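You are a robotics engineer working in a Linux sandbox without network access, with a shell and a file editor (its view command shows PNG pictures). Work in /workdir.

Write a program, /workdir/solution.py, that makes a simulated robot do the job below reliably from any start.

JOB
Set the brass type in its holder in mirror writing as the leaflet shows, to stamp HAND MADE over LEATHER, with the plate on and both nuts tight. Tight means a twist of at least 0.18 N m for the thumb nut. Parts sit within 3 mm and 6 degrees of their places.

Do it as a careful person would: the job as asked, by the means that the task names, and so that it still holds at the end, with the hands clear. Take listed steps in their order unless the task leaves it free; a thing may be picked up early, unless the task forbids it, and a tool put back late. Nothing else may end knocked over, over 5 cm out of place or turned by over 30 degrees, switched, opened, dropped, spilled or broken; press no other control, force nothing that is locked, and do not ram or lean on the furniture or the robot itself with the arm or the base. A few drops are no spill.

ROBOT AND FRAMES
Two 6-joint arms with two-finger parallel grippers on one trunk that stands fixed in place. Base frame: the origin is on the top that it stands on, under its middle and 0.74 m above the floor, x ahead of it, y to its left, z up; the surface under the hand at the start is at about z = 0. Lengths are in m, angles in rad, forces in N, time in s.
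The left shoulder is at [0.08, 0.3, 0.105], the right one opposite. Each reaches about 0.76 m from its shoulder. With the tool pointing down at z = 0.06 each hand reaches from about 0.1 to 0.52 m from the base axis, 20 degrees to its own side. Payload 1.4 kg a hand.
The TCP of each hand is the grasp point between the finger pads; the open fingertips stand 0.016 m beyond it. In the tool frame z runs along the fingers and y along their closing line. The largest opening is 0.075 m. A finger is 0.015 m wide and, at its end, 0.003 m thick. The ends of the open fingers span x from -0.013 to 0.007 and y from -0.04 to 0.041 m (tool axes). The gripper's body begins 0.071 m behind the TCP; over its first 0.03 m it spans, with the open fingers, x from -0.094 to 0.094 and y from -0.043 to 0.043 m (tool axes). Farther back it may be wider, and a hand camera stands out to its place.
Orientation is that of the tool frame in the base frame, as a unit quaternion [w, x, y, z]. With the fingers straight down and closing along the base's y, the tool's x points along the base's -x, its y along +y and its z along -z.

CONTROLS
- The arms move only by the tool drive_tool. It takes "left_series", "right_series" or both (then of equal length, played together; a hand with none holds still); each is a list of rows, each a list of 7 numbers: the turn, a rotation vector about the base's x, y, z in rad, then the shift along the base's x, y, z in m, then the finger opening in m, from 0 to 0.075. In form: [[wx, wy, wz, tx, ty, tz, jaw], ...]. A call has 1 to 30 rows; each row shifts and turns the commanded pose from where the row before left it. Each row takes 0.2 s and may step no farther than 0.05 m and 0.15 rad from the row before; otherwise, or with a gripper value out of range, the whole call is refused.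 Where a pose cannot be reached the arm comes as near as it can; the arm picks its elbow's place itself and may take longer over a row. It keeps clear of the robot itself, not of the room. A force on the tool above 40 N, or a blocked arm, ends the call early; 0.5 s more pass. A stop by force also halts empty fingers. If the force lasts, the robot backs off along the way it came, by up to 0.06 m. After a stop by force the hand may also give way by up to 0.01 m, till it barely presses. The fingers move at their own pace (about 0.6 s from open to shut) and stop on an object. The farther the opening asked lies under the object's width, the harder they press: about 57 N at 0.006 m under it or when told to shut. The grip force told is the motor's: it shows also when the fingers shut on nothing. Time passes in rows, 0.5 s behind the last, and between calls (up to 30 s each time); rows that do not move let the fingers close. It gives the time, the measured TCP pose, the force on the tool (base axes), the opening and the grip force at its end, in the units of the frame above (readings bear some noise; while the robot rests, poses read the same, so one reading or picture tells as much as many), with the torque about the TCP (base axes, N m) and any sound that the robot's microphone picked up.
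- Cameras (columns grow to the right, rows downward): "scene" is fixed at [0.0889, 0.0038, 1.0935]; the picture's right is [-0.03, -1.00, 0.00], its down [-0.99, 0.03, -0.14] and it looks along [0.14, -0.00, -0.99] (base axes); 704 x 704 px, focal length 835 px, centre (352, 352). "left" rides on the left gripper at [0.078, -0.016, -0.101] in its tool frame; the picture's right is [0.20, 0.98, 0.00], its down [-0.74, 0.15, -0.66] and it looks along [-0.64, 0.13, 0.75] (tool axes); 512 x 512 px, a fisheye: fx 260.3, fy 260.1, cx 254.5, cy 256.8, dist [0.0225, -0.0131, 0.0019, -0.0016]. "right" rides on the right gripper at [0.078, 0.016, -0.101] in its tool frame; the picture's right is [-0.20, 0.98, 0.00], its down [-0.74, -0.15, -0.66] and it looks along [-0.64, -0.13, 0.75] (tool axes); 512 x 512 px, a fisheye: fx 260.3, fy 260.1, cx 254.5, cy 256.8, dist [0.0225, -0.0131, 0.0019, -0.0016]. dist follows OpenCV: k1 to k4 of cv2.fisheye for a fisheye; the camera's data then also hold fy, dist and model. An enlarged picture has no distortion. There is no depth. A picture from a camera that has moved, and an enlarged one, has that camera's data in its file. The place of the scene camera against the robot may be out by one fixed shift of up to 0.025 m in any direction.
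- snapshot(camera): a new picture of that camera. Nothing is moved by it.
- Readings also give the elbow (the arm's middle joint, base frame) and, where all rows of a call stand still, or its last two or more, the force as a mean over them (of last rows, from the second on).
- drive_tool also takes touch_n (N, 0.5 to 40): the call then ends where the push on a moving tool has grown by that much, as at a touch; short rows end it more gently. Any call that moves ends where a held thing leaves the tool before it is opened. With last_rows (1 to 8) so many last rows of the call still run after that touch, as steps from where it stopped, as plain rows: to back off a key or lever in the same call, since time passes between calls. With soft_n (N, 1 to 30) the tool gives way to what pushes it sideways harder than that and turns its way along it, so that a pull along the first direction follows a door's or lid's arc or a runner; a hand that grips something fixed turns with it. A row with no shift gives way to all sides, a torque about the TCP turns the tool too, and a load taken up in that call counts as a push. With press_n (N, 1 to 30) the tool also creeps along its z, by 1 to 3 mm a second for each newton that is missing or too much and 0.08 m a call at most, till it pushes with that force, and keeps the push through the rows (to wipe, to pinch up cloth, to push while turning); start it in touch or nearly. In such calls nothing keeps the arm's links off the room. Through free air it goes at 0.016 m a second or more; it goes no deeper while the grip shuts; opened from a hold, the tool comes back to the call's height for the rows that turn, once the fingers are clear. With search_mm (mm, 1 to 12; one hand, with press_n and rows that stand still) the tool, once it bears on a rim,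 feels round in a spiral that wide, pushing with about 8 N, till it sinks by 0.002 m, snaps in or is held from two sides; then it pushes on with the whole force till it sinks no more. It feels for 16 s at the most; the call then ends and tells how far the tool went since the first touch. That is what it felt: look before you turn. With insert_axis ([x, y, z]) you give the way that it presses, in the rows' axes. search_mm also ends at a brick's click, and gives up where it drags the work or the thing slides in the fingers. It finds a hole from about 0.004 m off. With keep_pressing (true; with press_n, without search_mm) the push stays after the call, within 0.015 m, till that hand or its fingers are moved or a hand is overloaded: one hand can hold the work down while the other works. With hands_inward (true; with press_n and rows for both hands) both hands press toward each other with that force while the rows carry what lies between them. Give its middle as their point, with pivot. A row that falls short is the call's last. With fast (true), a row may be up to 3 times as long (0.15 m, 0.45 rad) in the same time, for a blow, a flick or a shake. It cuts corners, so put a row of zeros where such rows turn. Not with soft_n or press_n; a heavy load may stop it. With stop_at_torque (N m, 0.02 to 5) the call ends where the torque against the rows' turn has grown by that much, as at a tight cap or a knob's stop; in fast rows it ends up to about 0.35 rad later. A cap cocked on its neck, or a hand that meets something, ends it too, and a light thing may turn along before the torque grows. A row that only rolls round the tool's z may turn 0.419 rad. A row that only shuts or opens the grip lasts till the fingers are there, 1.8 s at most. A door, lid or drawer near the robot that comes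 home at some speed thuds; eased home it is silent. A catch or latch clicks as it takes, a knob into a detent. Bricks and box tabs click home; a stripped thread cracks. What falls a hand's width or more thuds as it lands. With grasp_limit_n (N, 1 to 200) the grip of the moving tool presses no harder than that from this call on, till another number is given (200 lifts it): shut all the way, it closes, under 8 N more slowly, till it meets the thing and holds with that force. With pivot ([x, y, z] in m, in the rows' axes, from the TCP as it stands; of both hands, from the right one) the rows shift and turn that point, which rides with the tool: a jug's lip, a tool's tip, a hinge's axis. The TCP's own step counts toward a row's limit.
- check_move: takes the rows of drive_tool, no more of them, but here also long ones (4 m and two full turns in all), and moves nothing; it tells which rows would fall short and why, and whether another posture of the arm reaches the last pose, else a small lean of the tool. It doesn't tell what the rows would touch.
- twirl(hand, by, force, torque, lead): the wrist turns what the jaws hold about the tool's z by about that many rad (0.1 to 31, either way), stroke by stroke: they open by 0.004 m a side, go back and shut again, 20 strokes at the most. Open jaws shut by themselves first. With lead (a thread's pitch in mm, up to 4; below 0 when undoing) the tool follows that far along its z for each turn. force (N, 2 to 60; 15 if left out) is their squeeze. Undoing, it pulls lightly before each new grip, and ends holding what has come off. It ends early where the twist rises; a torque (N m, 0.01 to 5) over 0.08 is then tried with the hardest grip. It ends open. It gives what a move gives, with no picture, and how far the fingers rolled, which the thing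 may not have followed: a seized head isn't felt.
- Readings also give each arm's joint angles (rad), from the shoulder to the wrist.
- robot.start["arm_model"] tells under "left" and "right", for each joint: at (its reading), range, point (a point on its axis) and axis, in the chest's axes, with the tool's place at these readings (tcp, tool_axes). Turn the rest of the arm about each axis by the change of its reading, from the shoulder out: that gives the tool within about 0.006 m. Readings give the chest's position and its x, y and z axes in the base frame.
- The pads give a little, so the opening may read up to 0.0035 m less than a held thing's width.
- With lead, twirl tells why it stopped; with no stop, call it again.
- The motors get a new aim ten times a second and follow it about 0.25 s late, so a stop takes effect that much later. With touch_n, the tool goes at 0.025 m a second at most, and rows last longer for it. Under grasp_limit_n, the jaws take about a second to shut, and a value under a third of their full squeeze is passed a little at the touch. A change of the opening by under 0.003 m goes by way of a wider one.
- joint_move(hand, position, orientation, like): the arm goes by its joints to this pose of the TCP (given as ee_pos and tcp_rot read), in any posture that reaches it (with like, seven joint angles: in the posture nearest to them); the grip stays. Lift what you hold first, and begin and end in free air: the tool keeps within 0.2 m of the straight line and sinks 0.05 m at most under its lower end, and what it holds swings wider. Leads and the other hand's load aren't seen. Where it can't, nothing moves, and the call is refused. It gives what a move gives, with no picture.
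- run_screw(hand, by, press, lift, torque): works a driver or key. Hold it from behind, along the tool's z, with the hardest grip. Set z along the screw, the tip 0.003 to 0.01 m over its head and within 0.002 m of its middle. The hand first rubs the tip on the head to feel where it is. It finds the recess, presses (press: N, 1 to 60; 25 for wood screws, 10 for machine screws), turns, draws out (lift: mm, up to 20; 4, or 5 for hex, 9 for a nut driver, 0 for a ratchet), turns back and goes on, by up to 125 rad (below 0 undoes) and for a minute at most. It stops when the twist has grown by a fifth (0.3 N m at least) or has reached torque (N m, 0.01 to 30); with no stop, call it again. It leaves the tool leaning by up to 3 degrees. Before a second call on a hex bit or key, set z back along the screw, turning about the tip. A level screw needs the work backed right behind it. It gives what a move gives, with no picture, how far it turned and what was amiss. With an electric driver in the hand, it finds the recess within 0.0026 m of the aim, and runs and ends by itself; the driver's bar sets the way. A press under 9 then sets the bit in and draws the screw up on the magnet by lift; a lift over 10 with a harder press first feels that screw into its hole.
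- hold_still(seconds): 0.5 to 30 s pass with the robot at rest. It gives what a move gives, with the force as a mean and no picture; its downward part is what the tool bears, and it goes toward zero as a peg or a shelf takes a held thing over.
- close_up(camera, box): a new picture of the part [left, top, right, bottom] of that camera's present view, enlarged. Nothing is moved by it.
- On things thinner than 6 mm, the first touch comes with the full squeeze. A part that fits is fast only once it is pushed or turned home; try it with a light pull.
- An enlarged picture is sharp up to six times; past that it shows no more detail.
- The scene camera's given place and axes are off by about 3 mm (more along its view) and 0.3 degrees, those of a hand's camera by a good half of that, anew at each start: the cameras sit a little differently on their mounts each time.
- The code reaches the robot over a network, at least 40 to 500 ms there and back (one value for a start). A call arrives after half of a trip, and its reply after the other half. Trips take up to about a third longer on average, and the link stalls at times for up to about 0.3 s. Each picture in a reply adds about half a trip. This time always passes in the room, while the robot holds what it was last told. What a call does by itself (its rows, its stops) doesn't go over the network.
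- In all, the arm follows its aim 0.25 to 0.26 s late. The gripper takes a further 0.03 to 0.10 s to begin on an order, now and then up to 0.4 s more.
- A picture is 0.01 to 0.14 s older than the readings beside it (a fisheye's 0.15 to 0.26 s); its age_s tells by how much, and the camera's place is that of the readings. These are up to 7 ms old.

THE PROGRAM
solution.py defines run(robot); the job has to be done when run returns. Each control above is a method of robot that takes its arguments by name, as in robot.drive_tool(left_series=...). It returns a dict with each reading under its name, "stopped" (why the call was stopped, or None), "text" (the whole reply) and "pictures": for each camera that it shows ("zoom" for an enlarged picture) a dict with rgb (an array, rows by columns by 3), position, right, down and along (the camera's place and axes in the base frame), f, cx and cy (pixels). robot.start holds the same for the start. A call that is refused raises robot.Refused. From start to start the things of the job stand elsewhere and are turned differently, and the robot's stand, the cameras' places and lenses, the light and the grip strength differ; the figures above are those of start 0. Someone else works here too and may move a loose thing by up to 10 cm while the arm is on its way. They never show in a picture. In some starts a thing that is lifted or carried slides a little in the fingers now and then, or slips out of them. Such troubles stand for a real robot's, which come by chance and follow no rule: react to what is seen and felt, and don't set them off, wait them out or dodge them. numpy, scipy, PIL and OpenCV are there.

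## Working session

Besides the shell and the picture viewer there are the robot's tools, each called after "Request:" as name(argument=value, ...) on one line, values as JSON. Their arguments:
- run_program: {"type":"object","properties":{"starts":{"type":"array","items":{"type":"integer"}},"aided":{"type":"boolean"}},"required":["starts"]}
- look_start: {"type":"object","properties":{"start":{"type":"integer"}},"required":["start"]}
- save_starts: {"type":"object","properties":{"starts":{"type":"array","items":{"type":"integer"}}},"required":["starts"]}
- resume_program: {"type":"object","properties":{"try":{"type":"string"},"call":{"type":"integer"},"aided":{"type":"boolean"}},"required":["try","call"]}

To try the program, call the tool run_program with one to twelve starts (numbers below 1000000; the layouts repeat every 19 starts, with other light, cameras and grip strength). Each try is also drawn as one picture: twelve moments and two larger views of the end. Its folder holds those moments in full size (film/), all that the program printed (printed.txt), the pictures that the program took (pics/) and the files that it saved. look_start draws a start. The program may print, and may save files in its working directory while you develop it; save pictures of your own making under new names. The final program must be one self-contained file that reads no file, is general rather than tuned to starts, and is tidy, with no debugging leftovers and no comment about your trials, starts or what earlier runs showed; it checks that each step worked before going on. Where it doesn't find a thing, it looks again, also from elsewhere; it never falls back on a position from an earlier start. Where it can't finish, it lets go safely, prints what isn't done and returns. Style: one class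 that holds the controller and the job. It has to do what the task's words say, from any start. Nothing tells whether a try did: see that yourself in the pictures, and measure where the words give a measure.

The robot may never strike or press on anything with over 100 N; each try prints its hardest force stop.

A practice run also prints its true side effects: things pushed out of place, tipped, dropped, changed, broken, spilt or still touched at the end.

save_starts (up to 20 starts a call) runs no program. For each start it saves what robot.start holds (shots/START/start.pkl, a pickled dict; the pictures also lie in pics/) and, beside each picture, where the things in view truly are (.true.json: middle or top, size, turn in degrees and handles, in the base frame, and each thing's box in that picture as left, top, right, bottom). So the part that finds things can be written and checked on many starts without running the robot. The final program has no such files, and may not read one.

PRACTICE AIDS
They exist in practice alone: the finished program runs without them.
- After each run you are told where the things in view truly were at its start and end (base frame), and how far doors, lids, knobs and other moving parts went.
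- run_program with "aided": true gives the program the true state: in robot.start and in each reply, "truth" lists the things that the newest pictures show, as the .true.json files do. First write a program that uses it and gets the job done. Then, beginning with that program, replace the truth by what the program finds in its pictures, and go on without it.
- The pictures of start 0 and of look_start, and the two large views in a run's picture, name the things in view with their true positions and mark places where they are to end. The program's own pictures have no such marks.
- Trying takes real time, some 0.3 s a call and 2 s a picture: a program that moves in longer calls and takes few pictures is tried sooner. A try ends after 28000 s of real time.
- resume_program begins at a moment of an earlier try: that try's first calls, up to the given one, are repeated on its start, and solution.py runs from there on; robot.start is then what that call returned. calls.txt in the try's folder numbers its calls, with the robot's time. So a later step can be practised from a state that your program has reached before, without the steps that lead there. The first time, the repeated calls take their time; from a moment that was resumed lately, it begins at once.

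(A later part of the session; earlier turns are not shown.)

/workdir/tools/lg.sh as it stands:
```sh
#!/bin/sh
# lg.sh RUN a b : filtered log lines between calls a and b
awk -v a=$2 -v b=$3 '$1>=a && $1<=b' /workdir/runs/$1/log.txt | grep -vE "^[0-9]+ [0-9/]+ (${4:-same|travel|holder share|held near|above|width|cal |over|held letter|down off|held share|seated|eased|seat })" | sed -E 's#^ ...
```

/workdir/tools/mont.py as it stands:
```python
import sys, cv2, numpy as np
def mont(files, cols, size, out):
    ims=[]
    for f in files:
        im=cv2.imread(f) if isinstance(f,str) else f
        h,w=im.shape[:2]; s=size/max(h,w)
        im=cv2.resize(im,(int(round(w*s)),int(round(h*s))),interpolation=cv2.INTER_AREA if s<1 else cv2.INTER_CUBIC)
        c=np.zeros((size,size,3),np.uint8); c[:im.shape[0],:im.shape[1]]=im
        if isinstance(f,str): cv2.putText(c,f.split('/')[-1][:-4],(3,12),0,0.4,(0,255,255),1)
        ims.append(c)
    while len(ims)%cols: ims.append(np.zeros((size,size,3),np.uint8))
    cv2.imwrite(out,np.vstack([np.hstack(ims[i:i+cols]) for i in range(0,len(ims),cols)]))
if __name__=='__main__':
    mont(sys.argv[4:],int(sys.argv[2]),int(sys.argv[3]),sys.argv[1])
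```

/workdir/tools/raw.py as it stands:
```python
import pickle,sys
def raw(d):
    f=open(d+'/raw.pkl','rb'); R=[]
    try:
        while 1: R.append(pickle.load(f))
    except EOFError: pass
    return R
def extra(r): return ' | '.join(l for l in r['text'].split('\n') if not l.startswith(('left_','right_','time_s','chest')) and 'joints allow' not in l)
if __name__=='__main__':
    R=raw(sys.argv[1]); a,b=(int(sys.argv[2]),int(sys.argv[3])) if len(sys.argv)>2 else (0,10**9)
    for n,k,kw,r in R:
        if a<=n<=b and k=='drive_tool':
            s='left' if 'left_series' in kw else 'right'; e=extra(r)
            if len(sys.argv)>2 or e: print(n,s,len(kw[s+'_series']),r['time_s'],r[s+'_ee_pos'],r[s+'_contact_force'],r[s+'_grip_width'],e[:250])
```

View /tmp/m.png

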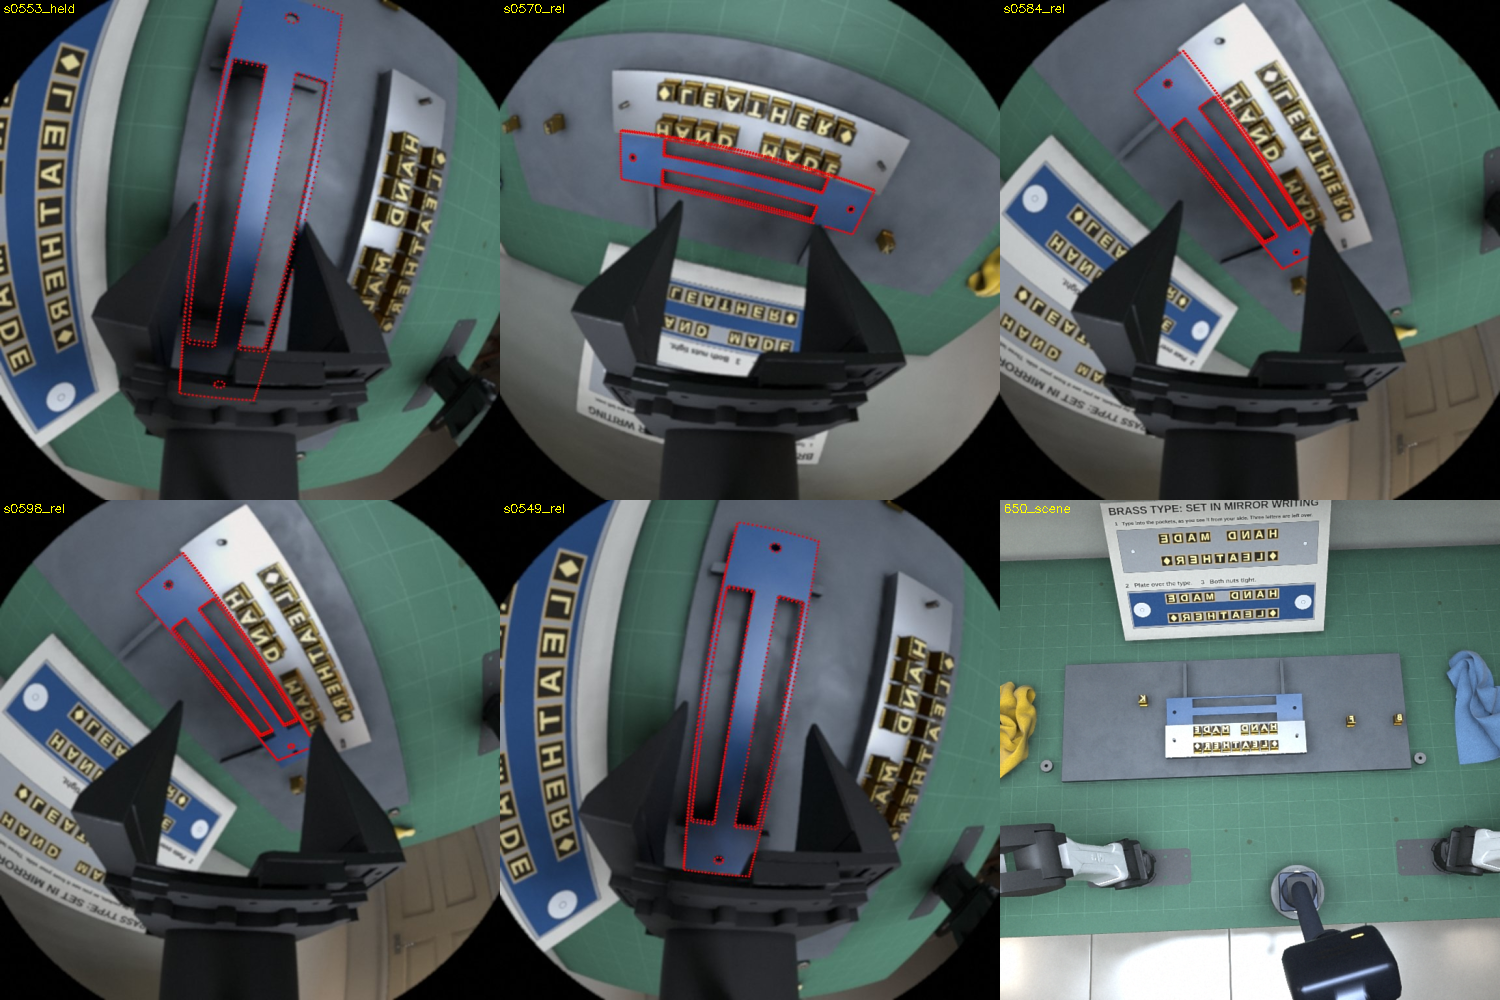

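```bash
cd /workdir; sh tools/lg.sh 028_start52 220 910 "same|holder share|held near|above|width|cal |held share|corners|over|eased|held letter|seated|askew|plate |tipped" 125 | awk '!/travel/ || /least -|least 0.00/' | awk '{ $2=""; print }' | sed -n 1,175p
```

```text
220  down off [ 1.2 -1.7 -0.1 0.2 0. -0. ]
223  seat (-0.019, -0.017) pitch -1 side -0 head -90
236  take E right moves 1 cost 2.06 [ 0.087 -0.176 0.012] tool pitch 0 side 1 head 27
238  relocate E E score 1.05 [-1.5 0.3 -0.6 0.4 -0.5 0.6]
239  home in [ 1.6 -1.5 -16.4 0.4 0.4 -0. ]
240  home in [ 1.3 -1.6 -16.3 0.4 0.4 -0.1]
241  down off [ 1.3 -1.6 -16.3 0.4 0.4 -0.1]
241  TROUBLE the fingers did not get round a piece
255  survey ['piece'] [('E', [0.087, -0.176, 0.012]), ('nut', [0.202, 0.223, 0.017]), ('*', [0.096, 0.13, 0.012]), ('piece
258  sweep [0.311 0.267 0.008] []
263  sweep [0.186 0.292 0.008] []
266  sweep [ 0.335 -0.208 0.02 ] []
268  sweep [ 0.085 -0.533 0.008] []
270  sweep [ 0.435 -0.309 0.008] []
274  sweep [ 0.185 -0.233 0.04 ] []
276  sweep [0.311 0.167 0.02 ] []
279  sweep [0.436 0.316 0.008] []
282  sweep [0.311 0.367 0.008] []
286  sweep [0.186 0.167 0.02 ] []
291  sweep [ 0.035 -0.258 0.008] []
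293  sweep [0.436 0.166 0.008] []
293  take E left moves 1 cost 2.07 [ 0.087 -0.176 0.012] tool pitch 0 side -1 head -152
296  relocate E E score 1.04 [-1. 1.9 1.7 0.4 1. -0.2]
297  home in [ 0.2 -0.1 -36. -0.1 0.2 0. ]
298  home in [ 0.2 -0.1 -36.1 -0.1 0.2 0. ]
299  down off [ 0.2 -0.1 -36.1 -0.1 0.2 0. ]
299  TROUBLE the fingers did not get round a piece
313  survey ['piece'] [('E', [0.087, -0.176, 0.012]), ('*', [0.096, 0.13, 0.012]), ('piece', [0.148, 0.271, 0.008]), ('A',
316  sweep [0.311 0.267 0.008] []
321  sweep [0.186 0.267 0.008] []
323  sweep [ 0.335 -0.208 0.02 ] []
325  sweep [ 0.085 -0.533 0.008] []
327  sweep [ 0.435 -0.309 0.008] []
331  sweep [0.236 0.067 0.02 ] []
333  sweep [0.361 0.167 0.02 ] []
336  sweep [0.436 0.316 0.008] [('piece', False, [0.341, 0.368, 0.009])]
337  take * right moves 1 cost 2.88 [0.096 0.13 0.012] tool pitch 21 side 2 head -80
337  travel right 47 least 0.005 0
340  relocate * * score 1.13 [ -0.3 -1.1 1.6 3.5 -2.4 179.7]
341  down off [ 0.6 -2. 1.1 0.4 -0. 0.2]
344  seat (0.076, -0.017) pitch 28 side -1 head -90
351  take E right moves 1 cost 3.99 [ 0.087 -0.176 0.012] tool pitch -0 side 1 head 28
353  relocate E E score 1.09 [-1.1 0.1 0.1 0.4 -0.3 0.3]
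354  home in [ 1.1 -0.2 -17.7 0.3 0.1 0.2]
355  home in [ 1.1 -0.2 -17.7 0.3 0.1 0.2]
356  down off [ 1.1 -0.2 -17.7 0.3 0.1 0.2]
356  TROUBLE the fingers did not get round a piece
370  survey [] [('E', [0.087, -0.176, 0.012]), ('nut', [0.202, 0.223, 0.017]), ('piece', [0.148, 0.271, 0.008]), ('A', [0
370  take E right moves 2 cost 3.58 [ 0.087 -0.176 0.012] tool pitch -0 side -1 head -153
373  relocate E E score 1.08 [-1.4 0.1 -0.4 0.8 0.8 0.3]
375  take E left moves 1 cost 3.87 [ 0.085 -0.176 0.013] tool pitch 7 side 0 head -152
378  relocate E E score 1.06 [ 2.4 1.6 1.4 -0.4 0.1 -0.4]
379  home in [-14.3 -3.7 -40.5 -0.4 -0.9 -1.5]
380  home in [-14.3 -3.7 -40.5 -0.4 -0.9 -1.5]
381  down off [-14.2 -3.7 -40.5 -0.4 -0.9 -1.5]
381  TROUBLE the fingers did not get round a piece
395  survey [] [('E', [0.087, -0.176, 0.012]), ('nut', [0.201, 0.223, 0.017]), ('piece', [0.148, 0.271, 0.008]), ('A', [0
395  take E right moves 2 cost 3.87 [ 0.087 -0.176 0.012] tool pitch 0 side -1 head -153
398  relocate E E score 1.07 [-1.3 0.3 -0.3 0.9 0.8 0.4]
399  down off [ 0.1 -0.7 2.3 -0.1 0.1 0.1]
402  stage 0 [ 0.31 -0.378 0.024] tip 0 pitch 1 side 0 head 60
406  set down at [ 1. 0.9 -2.1 0.1 0.2 0.1]
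409  relocate E E score 1.05 [ 0.3 1.3 2. 0.7 0.1 -0.2]
409  take E right moves 1 cost 0.88 [ 0.311 -0.38 0.025] tool pitch 14 side -1 head -120
411  relocate E E score 1.11 [-2.3 0.2 2. -0.1 0.6 -0.1]
412  down off [ 0.9 -0.4 1. 0.3 0.1 0. ]
415  seat (-0.038, -0.017) pitch 28 side -2 head -89
422  take A right moves 2 cost 2.11 [ 0.404 -0.219 0.013] tool pitch 21 side -1 head -157
424  relocate A A score 1.12 [-0.5 -1.3 1.2 1. -0.4 0.2]
425  down off [-0.3 0.7 0.5 0.1 -0. -0.1]
428  stage 0 [ 0.31 -0.368 0.024] tip 0 pitch 20 side 0 head -120
432  set down at [-0.3 0.8 -1.2 0.1 -0.1 -0.1]
435  relocate A A score 1.14 [-2.3 2. 3.1 -0.4 -0.1 0.1]
435  take A right moves 1 cost 0.64 [ 0.309 -0.367 0.025] tool pitch 0 side 0 head 60
437  relocate A A score 1.05 [-3.8 -0.1 1.1 -0.2 0.3 0.1]
438  down off [ 0.9 -0.1 -1.3 -0.4 -0. -0. ]
441  seat (-0.038, 0.017) pitch -0 side -0 head -90
449  take E right moves 2 cost 2.66 [ 0.4 -0.345 0.013] tool pitch 14 side 0 head -129
451  relocate E E score 1.09 [-0.4 -0.4 2.1 -0.6 -0.1 0.1]
451  take E right moves 2 cost 2.50 [ 0.401 -0.344 0.013] tool pitch 29 side 1 head 140
453  relocate E E score 1.02 [-3.3 -1.1 2.1 -0.2 1.5 -0.4]
453  take E right moves 1 cost 1.13 [ 0.401 -0.349 0.013] tool pitch -13 side 1 head 51
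455  relocate E E score 1.00 [-0.1 4.3 0.2 0.7 -0.7 0.1]
456  down off [ 0.2 1.6 -2.1 -0.1 -0.5 -0. ]
458  slip right joints allow a turn about the tool's z of: [0.0, -4.189] [ 0.394 -0.348 0.074]
459  TROUBLE a part slipped out of the fingers
472  survey [] [('nut', [0.202, 0.223, 0.017]), ('piece', [0.148, 0.271, 0.008]), ('A', [0.121, 0.246, 0.012]), ('B', [0.
472  take piece left moves 2 cost 3.26 [0.359 0.275 0.008] tool pitch 37 side 0 head -148
474  relocate None D score 1.04 [ -2.7 -2.3 -1.1 -2.7 1.3 179.3]
475  down off [ 1. -0.6 -0.4 -0. -0. 0.6]
478  stage 0 [0.201 0.092 0.026] tip 19 pitch -33 side -0 head -150
482  set down at [ 0.2 0.5 2.6 -0. 0. 0. ]
485  relocate D D score 1.02 [ 4. -0.7 0.9 0. -0.2 -2.5]
485  take D left moves 1 cost 0.87 [0.205 0.093 0.025] tool pitch 7 side 0 head -152
487  relocate D D score 1.14 [ 3.5 -2.8 0.5 -0.5 -0.1 1.6]
488  down off [-0.9 1.4 -0.6 -0.3 0.2 0.1]
491  seat (-0.056999999999999995, 0.017) pitch 6 side 0 head 90
498  take piece left moves 3 cost 5.13 [ 0.402 -0.153 0.009] tool pitch 29 side 0 head 159
500  relocate None None score 0.70 [-2.8 2. -5.5 83.1 -0.5 0.4]
501  down off [-0.8 1.4 -0.9 -0.1 0.2 0.1]
503  stage 0 [0.201 0.092 0.026] tip 180 pitch 29 side -0 head 68
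506  set down at [ 1.6 -1. 1.4 0.6 -0.1 0.1]
509  relocate None None score 0.84 [ 5. -2.6 -3. 84.4 55.9 49.6]
509  take piece left moves 3 cost 4.56 [0.198 0.086 0.021] tool pitch 7 side -0 head 67
511  relocate None None score 0.88 [-0.4 -1.5 -0.7 1.1 -0.1 -0.1]
512  down off [-1.6 0.5 -0.3 0.4 0. 0. ]
515  stage 2 [0.201 0.092 0.021] tip 0 pitch 8 side -0 head -120
519  set down at [ 1.1 0.1 0.1 0.2 -0. 0.2]
522  relocate None None score 0.97 [-0.4 -1.9 -0.5 0.8 -0.8 -0.2]
522  take piece left moves 2 cost 2.72 [0.2 0.09 0.021] tool pitch -29 side -0 head -121
524  relocate None None score 0.97 [ 1.6 -0.1 -2.4 -0.7 0.4 -0. ]
525  down off [ 0.3 -1.4 -1. 0.1 -0.1 -0.2]
528  stage 0 [0.201 0.092 0.027] tip 21 pitch 47 side 0 head 60
533  set down at [-0.9 0.2 -1. -0.1 -0.4 0.2]
536  relocate None T score 1.15 [ 1. 5.2 0.6 -0.6 -1.5 -179.9]
538  take T right moves 1 cost 1.55 [0.204 0.095 0.025] tool pitch 0 side -1 head 150
541  relocate T T score 1.07 [-3.4 -1.7 1.6 -1.1 0.1 0.3]
542  down off [ 0. 1.5 -0.2 0.2 -0.1 0. ]
545  seat (0.0, -0.017) pitch -0 side -1 head -90
557  take piece right moves 3 cost 5.61 [ 0.453 -0.349 0.009] tool pitch 37 side 7 head -148
559  relocate None None score 0.82 [ 4. 1.9 0.3 0.7 0.8 -0.5]
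560  down off [-2. 0.6 -1.3 0.3 -0.2 0.2]
563  stage 1 [ 0.31 -0.358 0.022] tip 0 pitch -20 side 0 head 120
567  set down at [ 1. -0.9 -0.7 -0.2 0.1 0.1]
570  relocate None None score 1.00 [-0.7 5. 1.1 0.9 -0.2 -0. ]
570  take piece right moves 2 cost 2.58 [ 0.312 -0.363 0.02 ] tool pitch 44 side 0 head -151
572  relocate None E score 0.84 [ -2.9 0.4 -10.8 -0.7 8.7 0.9]
572  take E right moves 3 cost 4.42 [ 0.324 -0.357 0.022] tool pitch 7 side -1 head -150
574  relocate E None score 0.92 [-0.4 -0.2 10.9 0.6 -8.7 -0.5]
574  take E right moves 2 cost 2.55 [ 0.315 -0.363 0.02 ] tool pitch 44 side -0 head -150
576  relocate E E score 0.80 [-1.1 0. -7.7 -0.6 7.2 0.5]
576  take E right moves 3 cost 3.91 [ 0.321 -0.359 0.021] tool pitch 21 side -1 head -150
578  relocate E E score 1.06 [-3.4 -0.7 9. 0.3 -8.3 -0.7]
578  TROUBLE no grip on a piece is settled on
591  survey [] [('nut', [0.201, 0.223, 0.017]), ('piece', [0.148, 0.271, 0.008]), ('A', [0.121, 0.246, 0.012]), ('B', [0.
591  take piece right moves 2 cost 3.38 [ 0.314 -0.362 0.02 ] tool pitch 44 side -1 head -151
593  relocate None E score 1.05 [-2.8 -0.1 -0.4 -0.6 -0.3 0.1]
594  down off [-0.3 -1. 0.2 -0.1 -0.1 -0.1]
597  stage 0 [ 0.31 -0.358 0.026] tip 20 pitch -33 side 0 head 90
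601  set down at [ 2.5 -0.8 -1.4 0.1 0.3 0.2]
604  relocate E E score 1.01 [-5. 0.7 1.7 -0.5 0.2 -0.5]
604  take E right moves 1 cost 0.85 [ 0.309 -0.363 0.025] tool pitch -0 side 1 head 89
606  relocate E E score 1.09 [-0.6 -1.4 1.4 0.6 0.5 0.3]
606  take E right moves 1 cost 0.80 [ 0.311 -0.365 0.025] tool pitch 21 side -0 head 90
608  relocate E E score 1.15 [ 0.1 -0.3 1.6 -1. 0.6 0.4]
609  down off [-0.2 -0.2 -1.6 0. -0.3 -0.2]
612  seat (0.038, -0.017) pitch 5 side -1 head -90
613  slip right joints allow a turn about the tool's z of: [1.745, -2.618] | stopped in row 14 (right hand): the held thi
614  TROUBLE a part slipped out of the fingers
626  survey [] [('nut', [0.202, 0.223, 0.017]), ('piece', [0.148, 0.271, 0.008]), ('A', [0.121, 0.246, 0.012]), ('B', [0.
626  take piece left moves 3 cost 5.67 [0.341 0.368 0.009] tool pitch -0 side -0 head -158
628  relocate None None score 0.15 [ -8.9 1.3 -11.6 58.2 -72.8 82.1]
628  TROUBLE a piece is not where it was
641  survey ['piece'] [('nut', [0.202, 0.223, 0.017]), ('piece', [0.148, 0.271, 0.008]), ('A', [0.121, 0.246, 0.012]), ('
643  sweep [ 0.285 -0.233 0.02 ] []
645  sweep [ 0.41 -0.334 0.008] []
648  sweep [0.336 0.342 0.008] []
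650  sweep [0.436 0.366 0.008] []
652  sweep [ 0.185 -0.283 0.02 ] []
657  sweep [0.186 0.317 0.008] []
660  sweep [ 0.31 -0.383 0.02 ] []
663  sweep [ 0.36 -0.183 0.02 ] []
666  sweep [ 0.085 -0.533 0.008] []
669  sweep [ 0.41 -0.459 0.008] []
671  sweep [ 0.211 -0.133 0.04 ] []
676  sweep [ 0.085 -0.208 0.008] []
678  sweep [0.336 0.217 0.02 ] []
680  sweep [ 0.086 -0.033 0.008] []
682  sweep [ 0.361 -0.058 0.02 ] []
686  sweep [ 0.335 -0.258 0.02 ] []
686  take piece right moves 3 cost 5.87 [ 0.256 -0.246 0.02 ] tool pitch 14 side 0 head 146
688  relocate None None score 0.75 [ 1.1 1.2 -2.8 -1.1 -0.5 -0.1]
688  take piece right moves 2 cost 3.56 [ 0.257 -0.247 0.02 ] tool pitch 44 side 0 head 146
690  relocate None None score 0.59 [-0.6 0.8 -2.1 1.2 -0.5 0.8]
691  down off [ 0.5 0.6 0.6 0.4 -0.3 -0.6]
```

```bash
cd /workdir; sh tools/lg.sh 028_start52 690 910 "same|holder share|held near|above|width|cal |held share|corners|over|eased|held letter|seated|askew|plate |tipped" 420 | awk '!/travel/ || /least -|least 0.00/' | awk '{ $2=""; print }' | grep -v "sweep.*\[\]$" | sed -n 1,175p; python3 tools/raw.py 028_start52 239 240 | cut -c1-900;  python3 tools/raw.py 028_start52 297 297 | cut -c1-900; python3 tools/raw.py 028_start52 905 909 | cut -c1-900
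```

```text
690  relocate None None score 0.59 [-0.6 0.8 -2.1 1.2 -0.5 0.8]
691  down off [ 0.5 0.6 0.6 0.4 -0.3 -0.6]
694  stage 0 [ 0.31 -0.378 0.027] tip 21 pitch -33 side 0 head 91
698  set down at [ 2.7 -0.8 -2.7 -0.1 0.3 0.1]
701  relocate E E score 1.01 [-1.6 1.6 1.8 -0.1 0.2 -1.2]
701  take E right moves 1 cost 0.77 [ 0.308 -0.38 0.025] tool pitch 7 side 0 head 89
703  relocate E E score 1.12 [-1.8 -1.7 2. -1. 0.4 0.4]
704  down off [-0.8 2.3 0.7 0.2 -0. 0. ]
707  seat (0.038, -0.017) pitch 13 side 0 head -90
716  take piece left moves 2 cost 5.47 [0.148 0.271 0.008] tool pitch -29 side 16 head -82
716  travel left 21 least -0.020 0
716  TROUBLE there is no free way for the hand
727  survey ['piece'] [('nut', [0.202, 0.223, 0.017]), ('piece', [0.148, 0.271, 0.008]), ('A', [0.121, 0.246, 0.012]), ('B', [0.236, -0.438, 0.025]), ('F', [0.236, -0.342, 0.025]), ('K', [0.296, 0.076, 0.024]), ('nut', [0.335, -0.284, 0.017])]
770  take piece left moves 2 cost 5.25 [0.148 0.271 0.008] tool pitch -29 side 16 head -82
770  travel left 42 least -0.020 0
770  TROUBLE there is no free way for the hand
783  survey ['piece'] [('nut', [0.202, 0.223, 0.017]), ('piece', [0.148, 0.271, 0.008]), ('A', [0.121, 0.246, 0.012]), ('B', [0.236, -0.438, 0.024]), ('F', [0.236, -0.342, 0.025]), ('K', [0.296, 0.076, 0.024]), ('nut', [0.335, -0.284, 0.017])]
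796  sweep [ 0.185 -0.283 0.02 ] [('piece', True, [0.119, -0.296, 0.036])]
796  take piece left moves 2 cost 5.43 [0.148 0.271 0.008] tool pitch -29 side 16 head -82
796  travel left 34 least -0.020 0
796  TROUBLE there is no free way for the hand
809  survey [] [('piece', [0.119, -0.296, 0.036]), ('piece', [0.148, 0.271, 0.008]), ('A', [0.121, 0.246, 0.012]), ('B', [0.236, -0.438, 0.024]), ('F', [0.236, -0.342, 0.025]), ('K', [0.296, 0.076, 0.024]), ('nut', [0.202, 0.223, 0.017]), ('nut', [0.335, -0.284, 0.017])]
809  take piece left moves 2 cost 5.99 [0.148 0.271 0.008] tool pitch -24 side 16 head -84
809  travel left 16 least -0.000 0
811  relocate None None score 0.99 [ 0.1 5.3 0.2 0.3 -0.1 -0.1]
811  travel left 16 least 0.009 0
815  relocate A A score 1.11 [ 0.6 1.4 1.5 -0.2 0.4 -0.1]
815  TROUBLE no part that is needed is found within reach
828  survey ['piece'] [('nut', [0.201, 0.223, 0.017]), ('B', [0.236, -0.438, 0.024]), ('F', [0.236, -0.342, 0.025]), ('K', [0.296, 0.076, 0.024]), ('nut', [0.335, -0.284, 0.017])]
831  sweep [0.161 0.242 0.04 ] [('piece', False, [0.148, 0.276, 0.008]), ('A', False, [0.121, 0.249, 0.014])]
875  take piece left moves 2 cost 5.93 [0.148 0.276 0.008] tool pitch -24 side 16 head -85
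875  travel left 21 least -0.019 0
875  TROUBLE there is no free way for the hand
886  survey ['piece'] [('nut', [0.202, 0.223, 0.017]), ('B', [0.236, -0.438, 0.024]), ('F', [0.236, -0.342, 0.025]), ('K', [0.296, 0.076, 0.024]), ('nut', [0.335, -0.284, 0.017]), ('piece', [0.148, 0.276, 0.008]), ('A', [0.121, 0.249, 0.014])]
909  TROUBLE the hand did not get where it was sent
909  Traceback (most recent call last):Traceback (most recent call last):
  File "/workdir/tools/raw.py", line 10, in <module>
    R=raw(sys.argv[1]); a,b=(int(sys.argv[2]),int(sys.argv[3])) if len(sys.argv)>2 else (0,10**9)
  File "/workdir/tools/raw.py", line 3, in raw
    f=open(d+'/raw.pkl','rb'); R=[]
FileNotFoundError: [Errno 2] No such file or directory: '028_start52/raw.pkl'
Traceback (most recent call last):
  File "/workdir/tools/raw.py", line 10, in <module>
    R=raw(sys.argv[1]); a,b=(int(sys.argv[2]),int(sys.argv[3])) if len(sys.argv)>2 else (0,10**9)
  File "/workdir/tools/raw.py", line 3, in raw
    f=open(d+'/raw.pkl','rb'); R=[]
FileNotFoundError: [Errno 2] No such file or directory: '028_start52/raw.pkl'
Traceback (most recent call last):
  File "/workdir/tools/raw.py", line 10, in <module>
    R=raw(sys.argv[1]); a,b=(int(sys.argv[2]),int(sys.argv[3])) if len(sys.argv)>2 else (0,10**9)
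  File "/workdir/tools/raw.py", line 3, in raw
    f=open(d+'/raw.pkl','rb'); R=[]
FileNotFoundError: [Errno 2] No such file or directory: '028_start52/raw.pkl'
```

```bash
cd /workdir; cat tools/raw.py; python3 tools/raw.py runs/028_start52 239 240 | cut -c1-900;  python3 tools/raw.py runs/028_start52 297 297 | cut -c1-900; python3 tools/raw.py runs/028_start52 906 909 | cut -c1-900; cd runs/028_start52; python3 ../../tools/mont.py /tmp/m.png 3 500 s0811_rel.jpg s0815_rel.jpg s0796_sweep.jpg s0831_sweep.jpg s0628_rel.jpg pics/$(ls pics | grep scene.png | tail -1)
```

```text
import pickle,sys
def raw(d):
    f=open(d+'/raw.pkl','rb'); R=[]
    try:
        while 1: R.append(pickle.load(f))
    except EOFError: pass
    return R
def extra(r): return ' | '.join(l for l in r['text'].split('\n') if not l.startswith(('left_','right_','time_s','chest')) and 'joints allow' not in l)
if __name__=='__main__':
    R=raw(sys.argv[1]); a,b=(int(sys.argv[2]),int(sys.argv[3])) if len(sys.argv)>2 else (0,10**9)
    for n,k,kw,r in R:
        if a<=n<=b and k=='drive_tool':
            s='left' if 'left_series' in kw else 'right'; e=extra(r)
            if len(sys.argv)>2 or e: print(n,s,len(kw[s+'_series']),r['time_s'],r[s+'_ee_pos'],r[s+'_contact_force'],r[s+'_grip_width'],e[:250])
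239 right 7 688.1 [0.0687, -0.1522, 0.0485] [-0.6, 0.1, 2.3] 0.027 right hand out of reach, approached as far as the arm can: row 5 (row 5: the arm would meet the robot's body; short by 0.004 m and 0.0 rad)
240 right 7 689.3 [0.0684, -0.1523, 0.0484] [0.3, 0.1, 1.3] 0.027 right hand out of reach, approached as far as the arm can: row 3 (row 3: the arm would meet the robot's body; short by 0.003 m and 0.0 rad)
297 left 7 907.9 [0.0652, -0.1737, 0.0718] [-0.1, -0.5, 0.6] 0.0268 left hand out of reach, approached as far as the arm can: row 3 (row 3: the arm would meet the robot's body; short by 0.009 m and 0.0 rad)
906 left 20 2762.3 [0.0601, -0.1664, 0.1536] [0.8, -1.6, 0.5] 0.075 
908 left 30 2768.2 [0.2133, 0.2237, 0.5619] [1.6, -0.2, 0.4] 0.075 left hand out of reach, approached as far as the arm can: row 22 (row 22: the arm can't take that pose from this posture; short by 0.011 m and 0.035 rad)
909 left 22 2771.6 [0.2778, 0.0663, 0.3083] [0.2, -0.6, 0.6] 0.075 left hand out of reach, approached as far as the arm can: row 14 (row 14: joint 4 at its end (1 is at the shoulder); short by 0.006 m and 0.052 rad)
```

View /tmp/m.png

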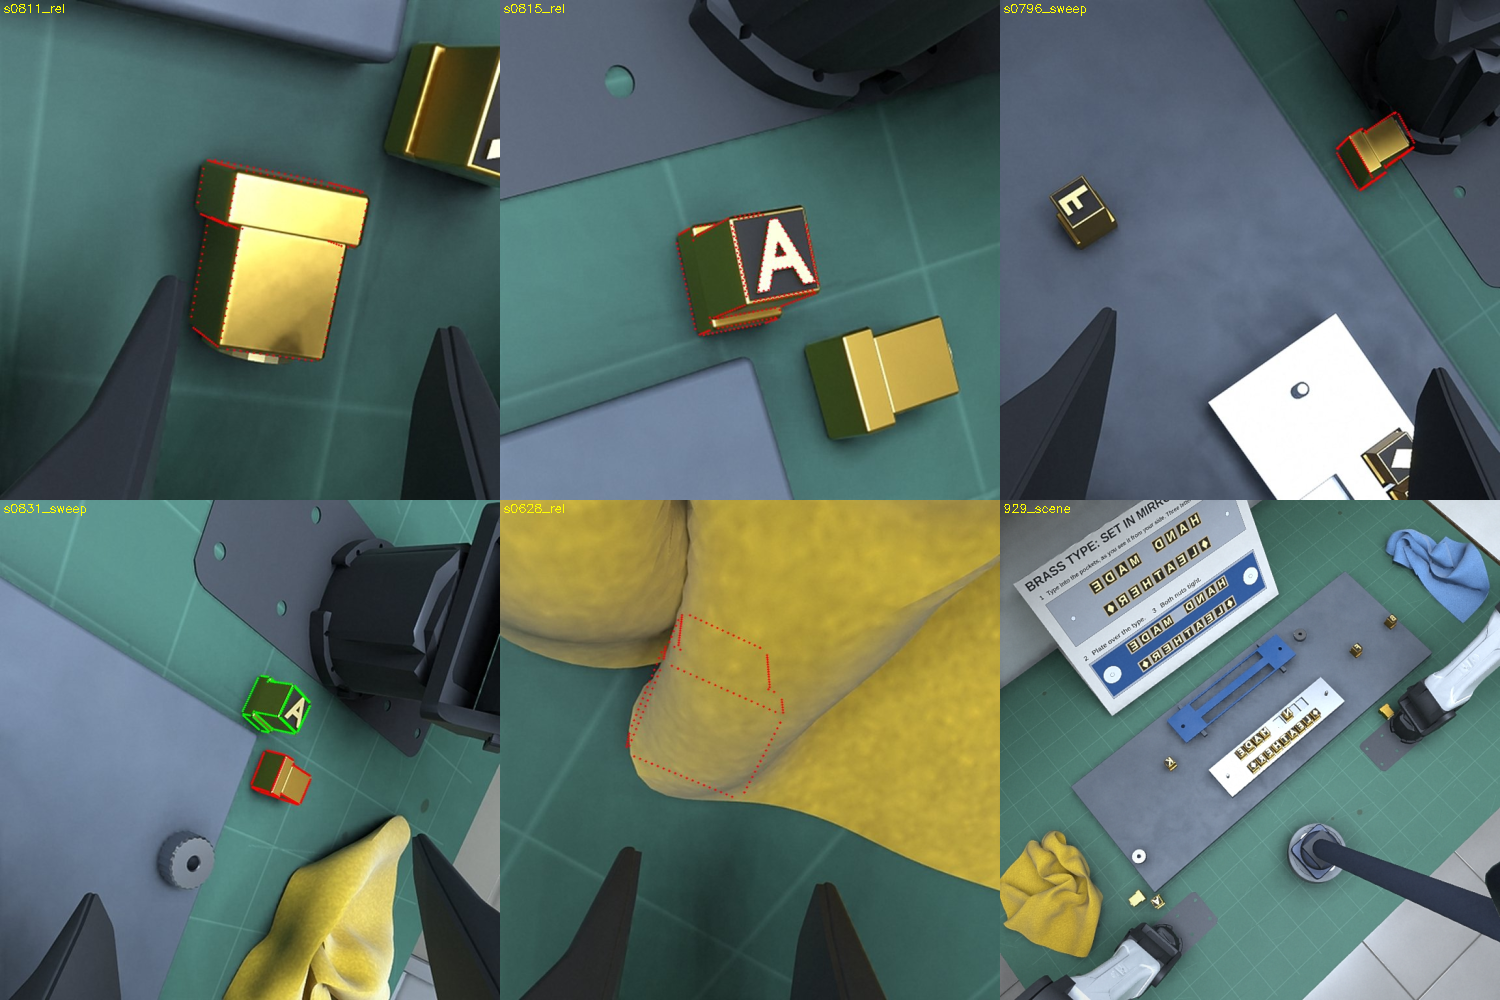

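```bash
cd /workdir; sh tools/lg.sh 028_start56 165 290 "same|travel|holder share|held near|above|cal |held share|corners|over|eased|held letter|seated|plate |survey" 170 | awk '{ $2=""; print }'; cd runs/028_start56; python3 ../../tools/mont.py /tmp/m.png 4 400 $(ls s01[89]*.jpg s02*.jpg | head -12)
```

```text
165  seat (-0.038, -0.017) pitch -12 side -1 head 90
166  DROP 1
168  slip right joints allow a turn about the tool's z of: [0.175, -4.189] [ 0.31 -0.155 0.093]
169  TROUBLE a part slipped out of the fingers
183  askew piece [([0.327, -0.143, 0.0], '0.73 37')]
183  sweep [ 0.315 -0.151 0.04 ] [('piece', True, [0.334, -0.144, 0.032])]
183  take piece right moves 0 cost 1.49 [ 0.334 -0.144 0.032] tool pitch 0 side 0 head -90
185  tipped 0.77 37 rest 0.81 0
185  relocate None None score 0.77 [ -1.1 -2.1 8.1 -135.4 2.4 -0.7] ASKEW
185  take piece right moves 0 cost 2.67 [ 0.325 -0.145 0.033] tool pitch 0 side 0 head -122
187  tipped 0.90 52 rest 0.61 0
187  relocate None None score 0.90 [ 0.9 -1. 0.9 1.7 1.2 -0. ] ASKEW
188  down off [-0.8 -0.5 -0.8 0.1 -0.2 -0.1]
189  width 0.0 of 15.9
190  TROUBLE the grip missed a piece
204  take piece right moves 0 cost 3.60 [ 0.325 -0.144 0.032] tool pitch -0 side 0 head 135
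206  tipped 0.85 48 rest 0.46 0
206  relocate None None score 0.85 [ -2.4 0.9 0.6 3.9 0.3 -179.8] ASKEW
207  home in [ 0.2 0.6 -8.4 -0.6 0. 0.2]
208  home in [ 0.6 0.3 -6.9 -0.6 0. 0.2]
209  down off [ 0.7 0.3 -5.1 -0.6 0.2 0.6]
209  TROUBLE the fingers did not get round a piece
223  take piece right moves 0 cost 3.82 [ 0.326 -0.146 0.032] tool pitch 14 side 0 head -47
226  tipped 0.83 32 rest 0.76 0
226  relocate None None score 0.83 [ -1.2 1. -3.3 2.5 4.9 -179.7] ASKEW
226  take piece right moves 0 cost 3.10 [ 0.323 -0.145 0.034] tool pitch 29 side 0 head -62
228  tipped -1.00 0 rest 0.25 0
228  relocate None 0 score -1.00 ASKEW
228  TROUBLE a piece is not where it was
245  askew piece [([0.345, -0.135, 0.0], '0.83 32'), ([0.353, -0.151, 0.0], '-1.00 0'), ([0.313, -0.131, 0.0], '0.95 30')]
245  sweep [ 0.315 -0.151 0.04 ] [('piece', True, [0.32, -0.145, 0.04])]
245  take piece right moves 0 cost 1.82 [ 0.32 -0.145 0.04 ] tool pitch 29 side -0 head -178
247  tipped 0.95 36 rest 0.80 0
247  relocate None None score 0.95 [ 0.3 -4.9 10.9 28.3 -0. -0.5] ASKEW
247  take piece right moves 0 cost 3.72 [ 0.326 -0.144 0.03 ] tool pitch 14 side -0 head 122
249  tipped -1.00 0 rest 0.51 0
249  relocate None 0 score -1.00 ASKEW
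249  TROUBLE a piece is not where it was
263  askew piece [([0.339, -0.151, 0.0], '0.91 56'), ([0.347, -0.177, 0.0], '-1.00 0'), ([0.349, -0.201, 0.0], '-1.00 0')]
263  sweep [ 0.315 -0.151 0.04 ] [('piece', True, [0.324, -0.144, 0.033])]
263  take piece right moves 0 cost 3.70 [ 0.324 -0.144 0.033] tool pitch 29 side 0 head -120
265  tipped 0.81 32 rest 0.59 0
265  relocate None None score 0.81 [ 1.3 3.2 0.3 -3.9 -8.3 -176.1] ASKEW
265  take piece right moves 0 cost 3.47 [ 0.326 -0.143 0.035] tool pitch -0 side -0 head -58
267  tipped 0.83 46 rest 0.63 0
267  relocate None None score 0.83 [ 1.7 3. -0.7 3. 5.2 175.1] ASKEW
268  home in [ 1.4 -3.5 -7.3 1. 0.9 0.3]
269  home in [ 1.1 -3.3 -6.5 1. 0.5 0.2]
270  down off [ 1. -3.1 -6. 1.3 0.3 -0.1]
270  TROUBLE the fingers did not get round a piece
```

View /tmp/m.png

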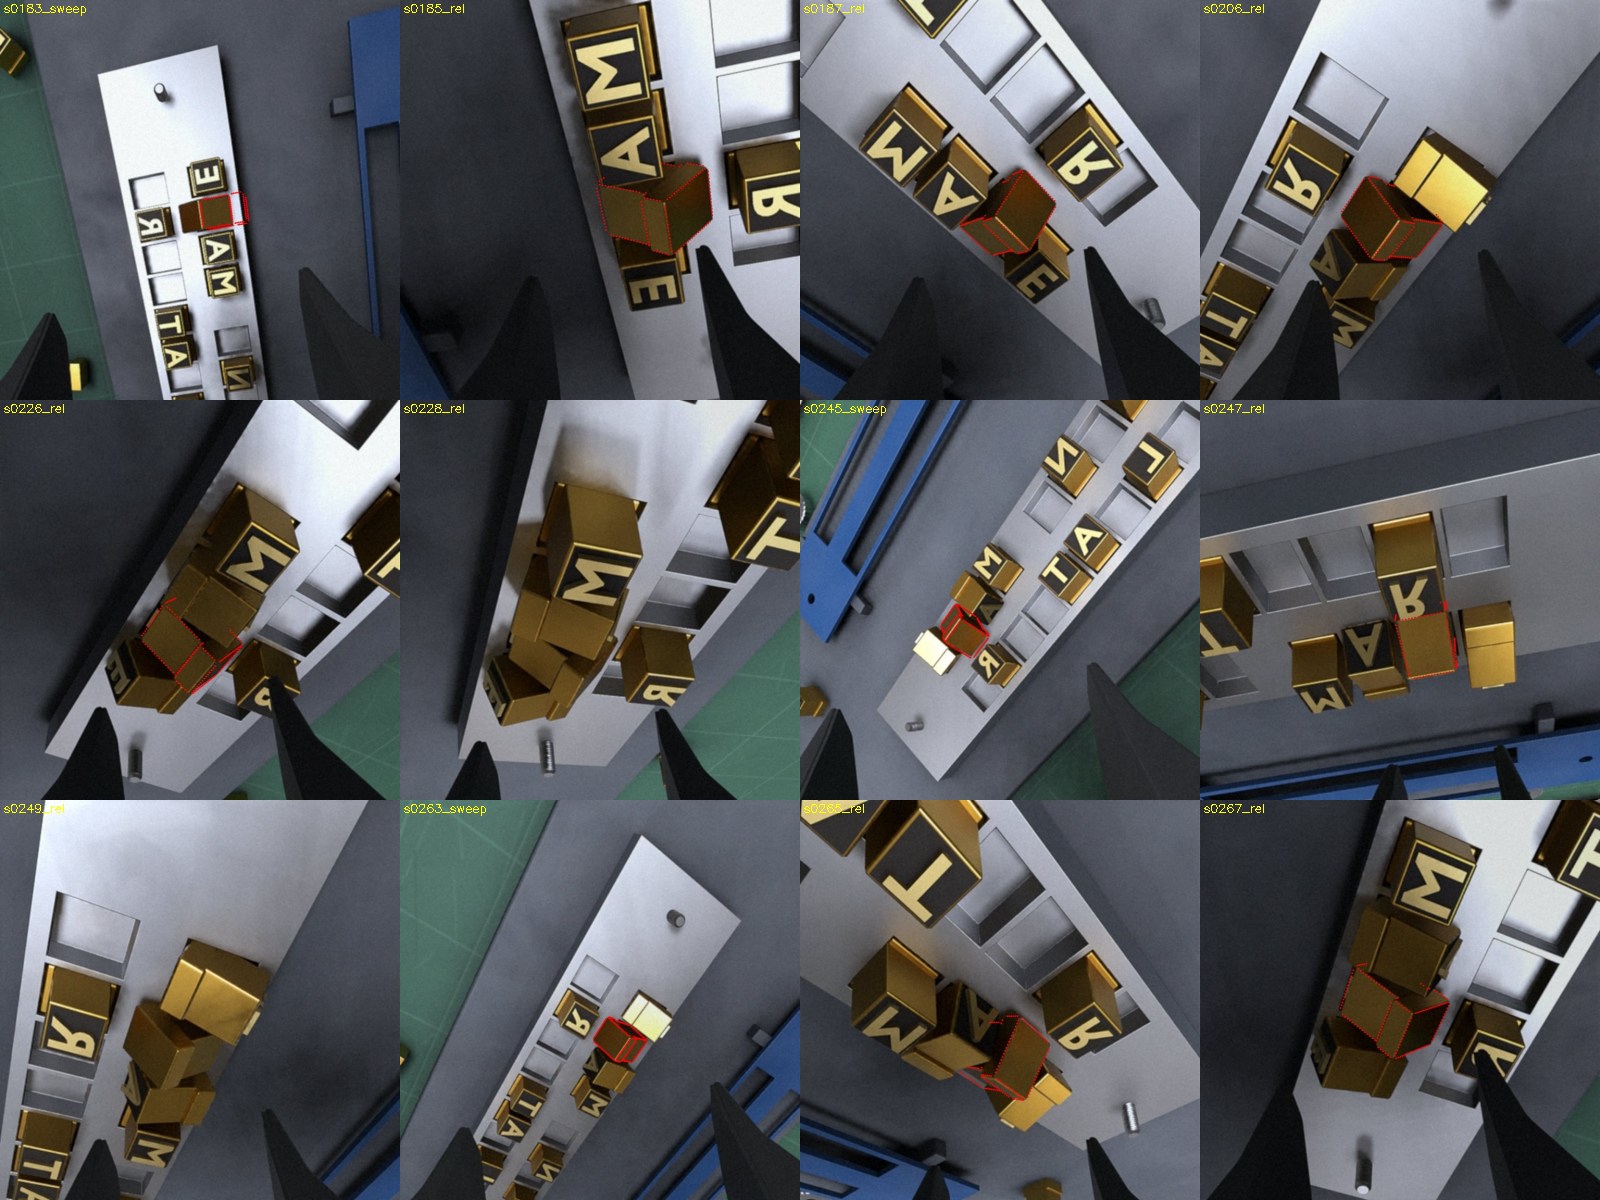

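```bash
cd /workdir; X="same|travel|holder share|held near|above|cal |held share|corners|over|eased|held letter|seated|plate |survey"; f() { echo "=== $1"; sh tools/lg.sh 028_start$1 $2 $3 "$X" 150 | awk '{ $2=""; print }' | grep -v "sweep.*\[\]$\|askew.*\[\]$"; }; f 49 672 765; f 48 52 57; f 48 380 412; f 48 600 640; f 50 318 342;  f 55 380 420; python3 tools/raw.py runs/028_start49 676 677 | cut -c1-400; python3 tools/raw.py runs/028_start49 735 737 | cut -c1-400
```

```text
=== 49
673  take nut left moves 1 cost 2.80 [0.158 0.271 0.005] tool pitch -0 side -0 head -119
675  relocate None None score 0.76 [-0.3 2.1 -0.2 -1.1 0.7 0.8]
676  home in [ 0.7 -0.5 -35.9 -0.4 -0. 0.4]
677  home in [ 0.7 -0.5 -35.9 -0.4 -0. 0.4]
678  down off [ 0.7 -0.6 -36. -0.4 -0. 0.4]
678  TROUBLE the fingers did not get round a nut
691  take nut left moves 1 cost 2.99 [0.158 0.271 0.005] tool pitch 0 side 0 head 61
694  relocate None None score 0.77 [-1.4 -0.1 0.2 0.6 0.3 -2.5]
694  take nut left moves 1 cost 2.15 [0.156 0.271 0.005] tool pitch 0 side -0 head 89
696  relocate None None score 0.80 [ 1. 0.1 -0.4 -0.5 0.7 -1.3]
697  home in [ 1.9 0.1 -43.6 -0.8 0.1 -1.1]
698  home in [ 1.7 -0.2 -42.3 -0.5 0.2 -1. ]
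699  down off [ 1.6 -0.1 -42.3 -0.5 0.2 -1. ]
699  TROUBLE the fingers did not get round a nut
712  take nut left moves 1 cost 3.77 [0.158 0.271 0.005] tool pitch 0 side 0 head 61
715  relocate None None score 0.78 [-0.8 0.1 0.8 0.7 0.6 -1.3]
716  home in [ 3.2 -1. -46. -0.7 0.8 -1.6]
717  home in [ 3.1 -1. -46. -0.6 0.7 -1.6]
718  down off [ 3.1 -1. -46. -0.6 0.7 -1.6]
718  TROUBLE the fingers did not get round a nut
732  take nut left moves 1 cost 4.62 [0.158 0.271 0.005] tool pitch -0 side -0 head -89
734  relocate None None score 0.79 [-0.7 2.1 -0.3 -1.6 0.1 2.7]
734  take nut left moves 2 cost 4.42 [0.157 0.273 0.005] tool pitch -29 side -1 head -117
736  relocate None None score 0.80 [-2.4 -1.6 0.7 0.9 -0.3 -5.2]
736  take nut left moves 1 cost 3.75 [0.155 0.271 0.005] tool pitch -0 side -1 head -91
737  TROUBLE the hand did not get where it was sent
750  take nut left moves 2 cost 4.66 [0.158 0.271 0.005] tool pitch -29 side -0 head -119
752  relocate None None score 0.78 [-3.1 0.2 0.7 -0.5 0.3 -0.3]
753  down off [ 0.5 1.5 -1.4 -0.2 0.3 0.1]
754  width 22.8 of 25.5
756  stage 0 [0.276 0.103 0.017] tip 0 pitch -29 side -0 head -120
760  set down at [-0.2 0.2 0.9 -0. 0.3 -0.1]
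763  relocate None None score 0.76 [-0.2 0.4 -1.3 -0. -0.1 -1.2]
763  take nut left moves 1 cost 0.95 [0.276 0.103 0.017] tool pitch 0 side -0 head -121
765  relocate None None score 0.83 [ 0.9 -0.3 0.6 -0.6 0.4 3.5]
765  take nut left moves 1 cost 1.02 [0.277 0.103 0.017] tool pitch -0 side -0 head -148
=== 48
54  take T right moves 1 cost 0.44 [ 0.376 -0.169 0.024] tool pitch 7 side -0 head -71
56  tipped -1.00 0 rest -0.30 0
56  relocate T 0 score -1.00 ASKEW
56  TROUBLE a piece is not where it was
=== 48
383  take piece left moves 2 cost 3.22 [0.383 0.235 0.008] tool pitch 44 side 0 head 133
385  tipped -1.00 0 rest 0.23 5
385  relocate None None score 0.23 [ -1.7 0.6 -1.1 -122.9 122.6 -4.6]
385  TROUBLE a piece is not where it was
398  holder [0.73, 0.9, 0.42, 0.43, 0.55, 0.57, 0.6, 0.61, 0.42, 0.41, 0.43, 0.41, 0.33, 0.33, 0.33, 0.31]
407  sweep [0.382 0.238 0.008] [('piece', False, [0.382, 0.239, 0.009])]
407  take piece left moves 2 cost 4.76 [0.382 0.239 0.009] tool pitch 37 side -0 head 132
409  tipped -1.00 0 rest 0.37 14
409  relocate None None score 0.37 [ 0.9 1.2 -5.5 63.7 -64.5 73.1]
409  TROUBLE a piece is not where it was
=== 48
600  down off [-0.3 -0.8 -0. 0. -0.2 0. ]
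601  width 22.7 of 25.5
603  seat (-0.122, 0.0) pitch 4 side 2 head 149
611  pushed [ 0.69 0.45 8.32 0.04 -0.26 0.04]
615  pushed [-0.37 -0.86 5.31 0.19 -0.41 0.34]
617  stroke right 29
619  TROUBLE the holder is not where it was
633  holder [0.74, 0.77, 0.51, 0.49, 0.5, 0.5, 0.42, 0.39, 0.28, 0.28, 0.28, 0.27, 0.23, 0.22, 0.34, 0.36]
633  stroke left 29
636  nut share 0.86 [-0.28 0.08 4.64 -0.62 -0.45 0.34]
637  home in [ 1.3 -1.5 -2.8 0.5 -0.1 -0.2]
640  stroke True 28 29 23.3 [-0.9 -0.8 1.5 -0.7 -0.6 0.1] [-0.01 0.08 0.05]
=== 50
322  take piece left moves 2 cost 3.37 [0.386 0.264 0.009] tool pitch -29 side 0 head -97
324  tipped -1.00 0 rest 0.08 0
324  relocate None None score 0.08 [ -3.7 -1.6 -2.4 119.4 -120.4 -0.9]
324  TROUBLE a piece is not where it was
337  holder [0.87, 0.64, 0.43, 0.44, 0.48, 0.46, 0.44, 0.43, 0.42, 0.44, 0.47, 0.46, 0.41, 0.43, 0.39, 0.39]
337  take piece left moves 2 cost 3.32 [0.374 0.26 0.008] tool pitch 44 side 0 head 166
339  tipped -1.00 0 rest 0.27 5
339  relocate None None score 0.27 [ -1.3 -3.4 -4. -63.7 71.8 64.8]
339  TROUBLE a piece is not where it was
=== 55
380  width 15.2 of 15.9
382  stage 0 [ 0.174 -0.087 0.012] tip 0 pitch 12 side -0 head -150
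386  set down at [-0.3 -0.5 -0.3 0. 0.1 0.1]
389  relocate A A score 1.15 [-0.1 -0.6 -0.2 -0.1 0.7 0.3]
389  take A left moves 1 cost 0.96 [ 0.174 -0.087 0.013] tool pitch 14 side -0 head 30
391  relocate A A score 1.17 [ 2.5 0.4 -0.3 0.1 -0.8 -0.1]
392  down off [-1.1 -1.3 0.3 -0. 0.3 0.2]
393  width 15.0 of 15.9
395  seat (-0.038, 0.017) pitch 21 side -1 head 90
402  take piece left moves 3 cost 4.77 [0.199 0.125 0.009] tool pitch -0 side 0 head 37
404  relocate None T score 0.88 [ 1.1 2.3 -2.9 -75. -74.6 -65.7]
404  TROUBLE no part that is needed is found within reach
418  take piece right moves 3 cost 5.56 [0.199 0.125 0.009] tool pitch 14 side -0 head -143
676 left 7 1684.8 [0.161, 0.2609, 0.0546] [1.3, -0.6, 0.0] 0.0361 left hand out of reach, approached as far as the arm can: row 1 (row 1: the arm would meet the robot's body; short by 0.009 m and 0.035 rad)
677 left 13 1685.7 [0.161, 0.2608, 0.0546] [0.0, -0.7, -0.3] 0.0361 left hand out of reach, approached as far as the arm can: row 1 (row 1: the arm would meet the robot's body; short by 0.003 m and 0.0 rad)
735 left 14 1825.5 [0.1647, 0.2704, 0.0519] [0.3, 0.8, 0.1] 0.0361 
737 left 18 1830.0 [0.1658, 0.264, 0.0728] [-0.4, 0.4, 0.7] 0.0361 left hand out of reach, approached as far as the arm can: row 15 (row 15: the arm would meet the robot's body; short by 0.012 m and 0.017 rad)
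```

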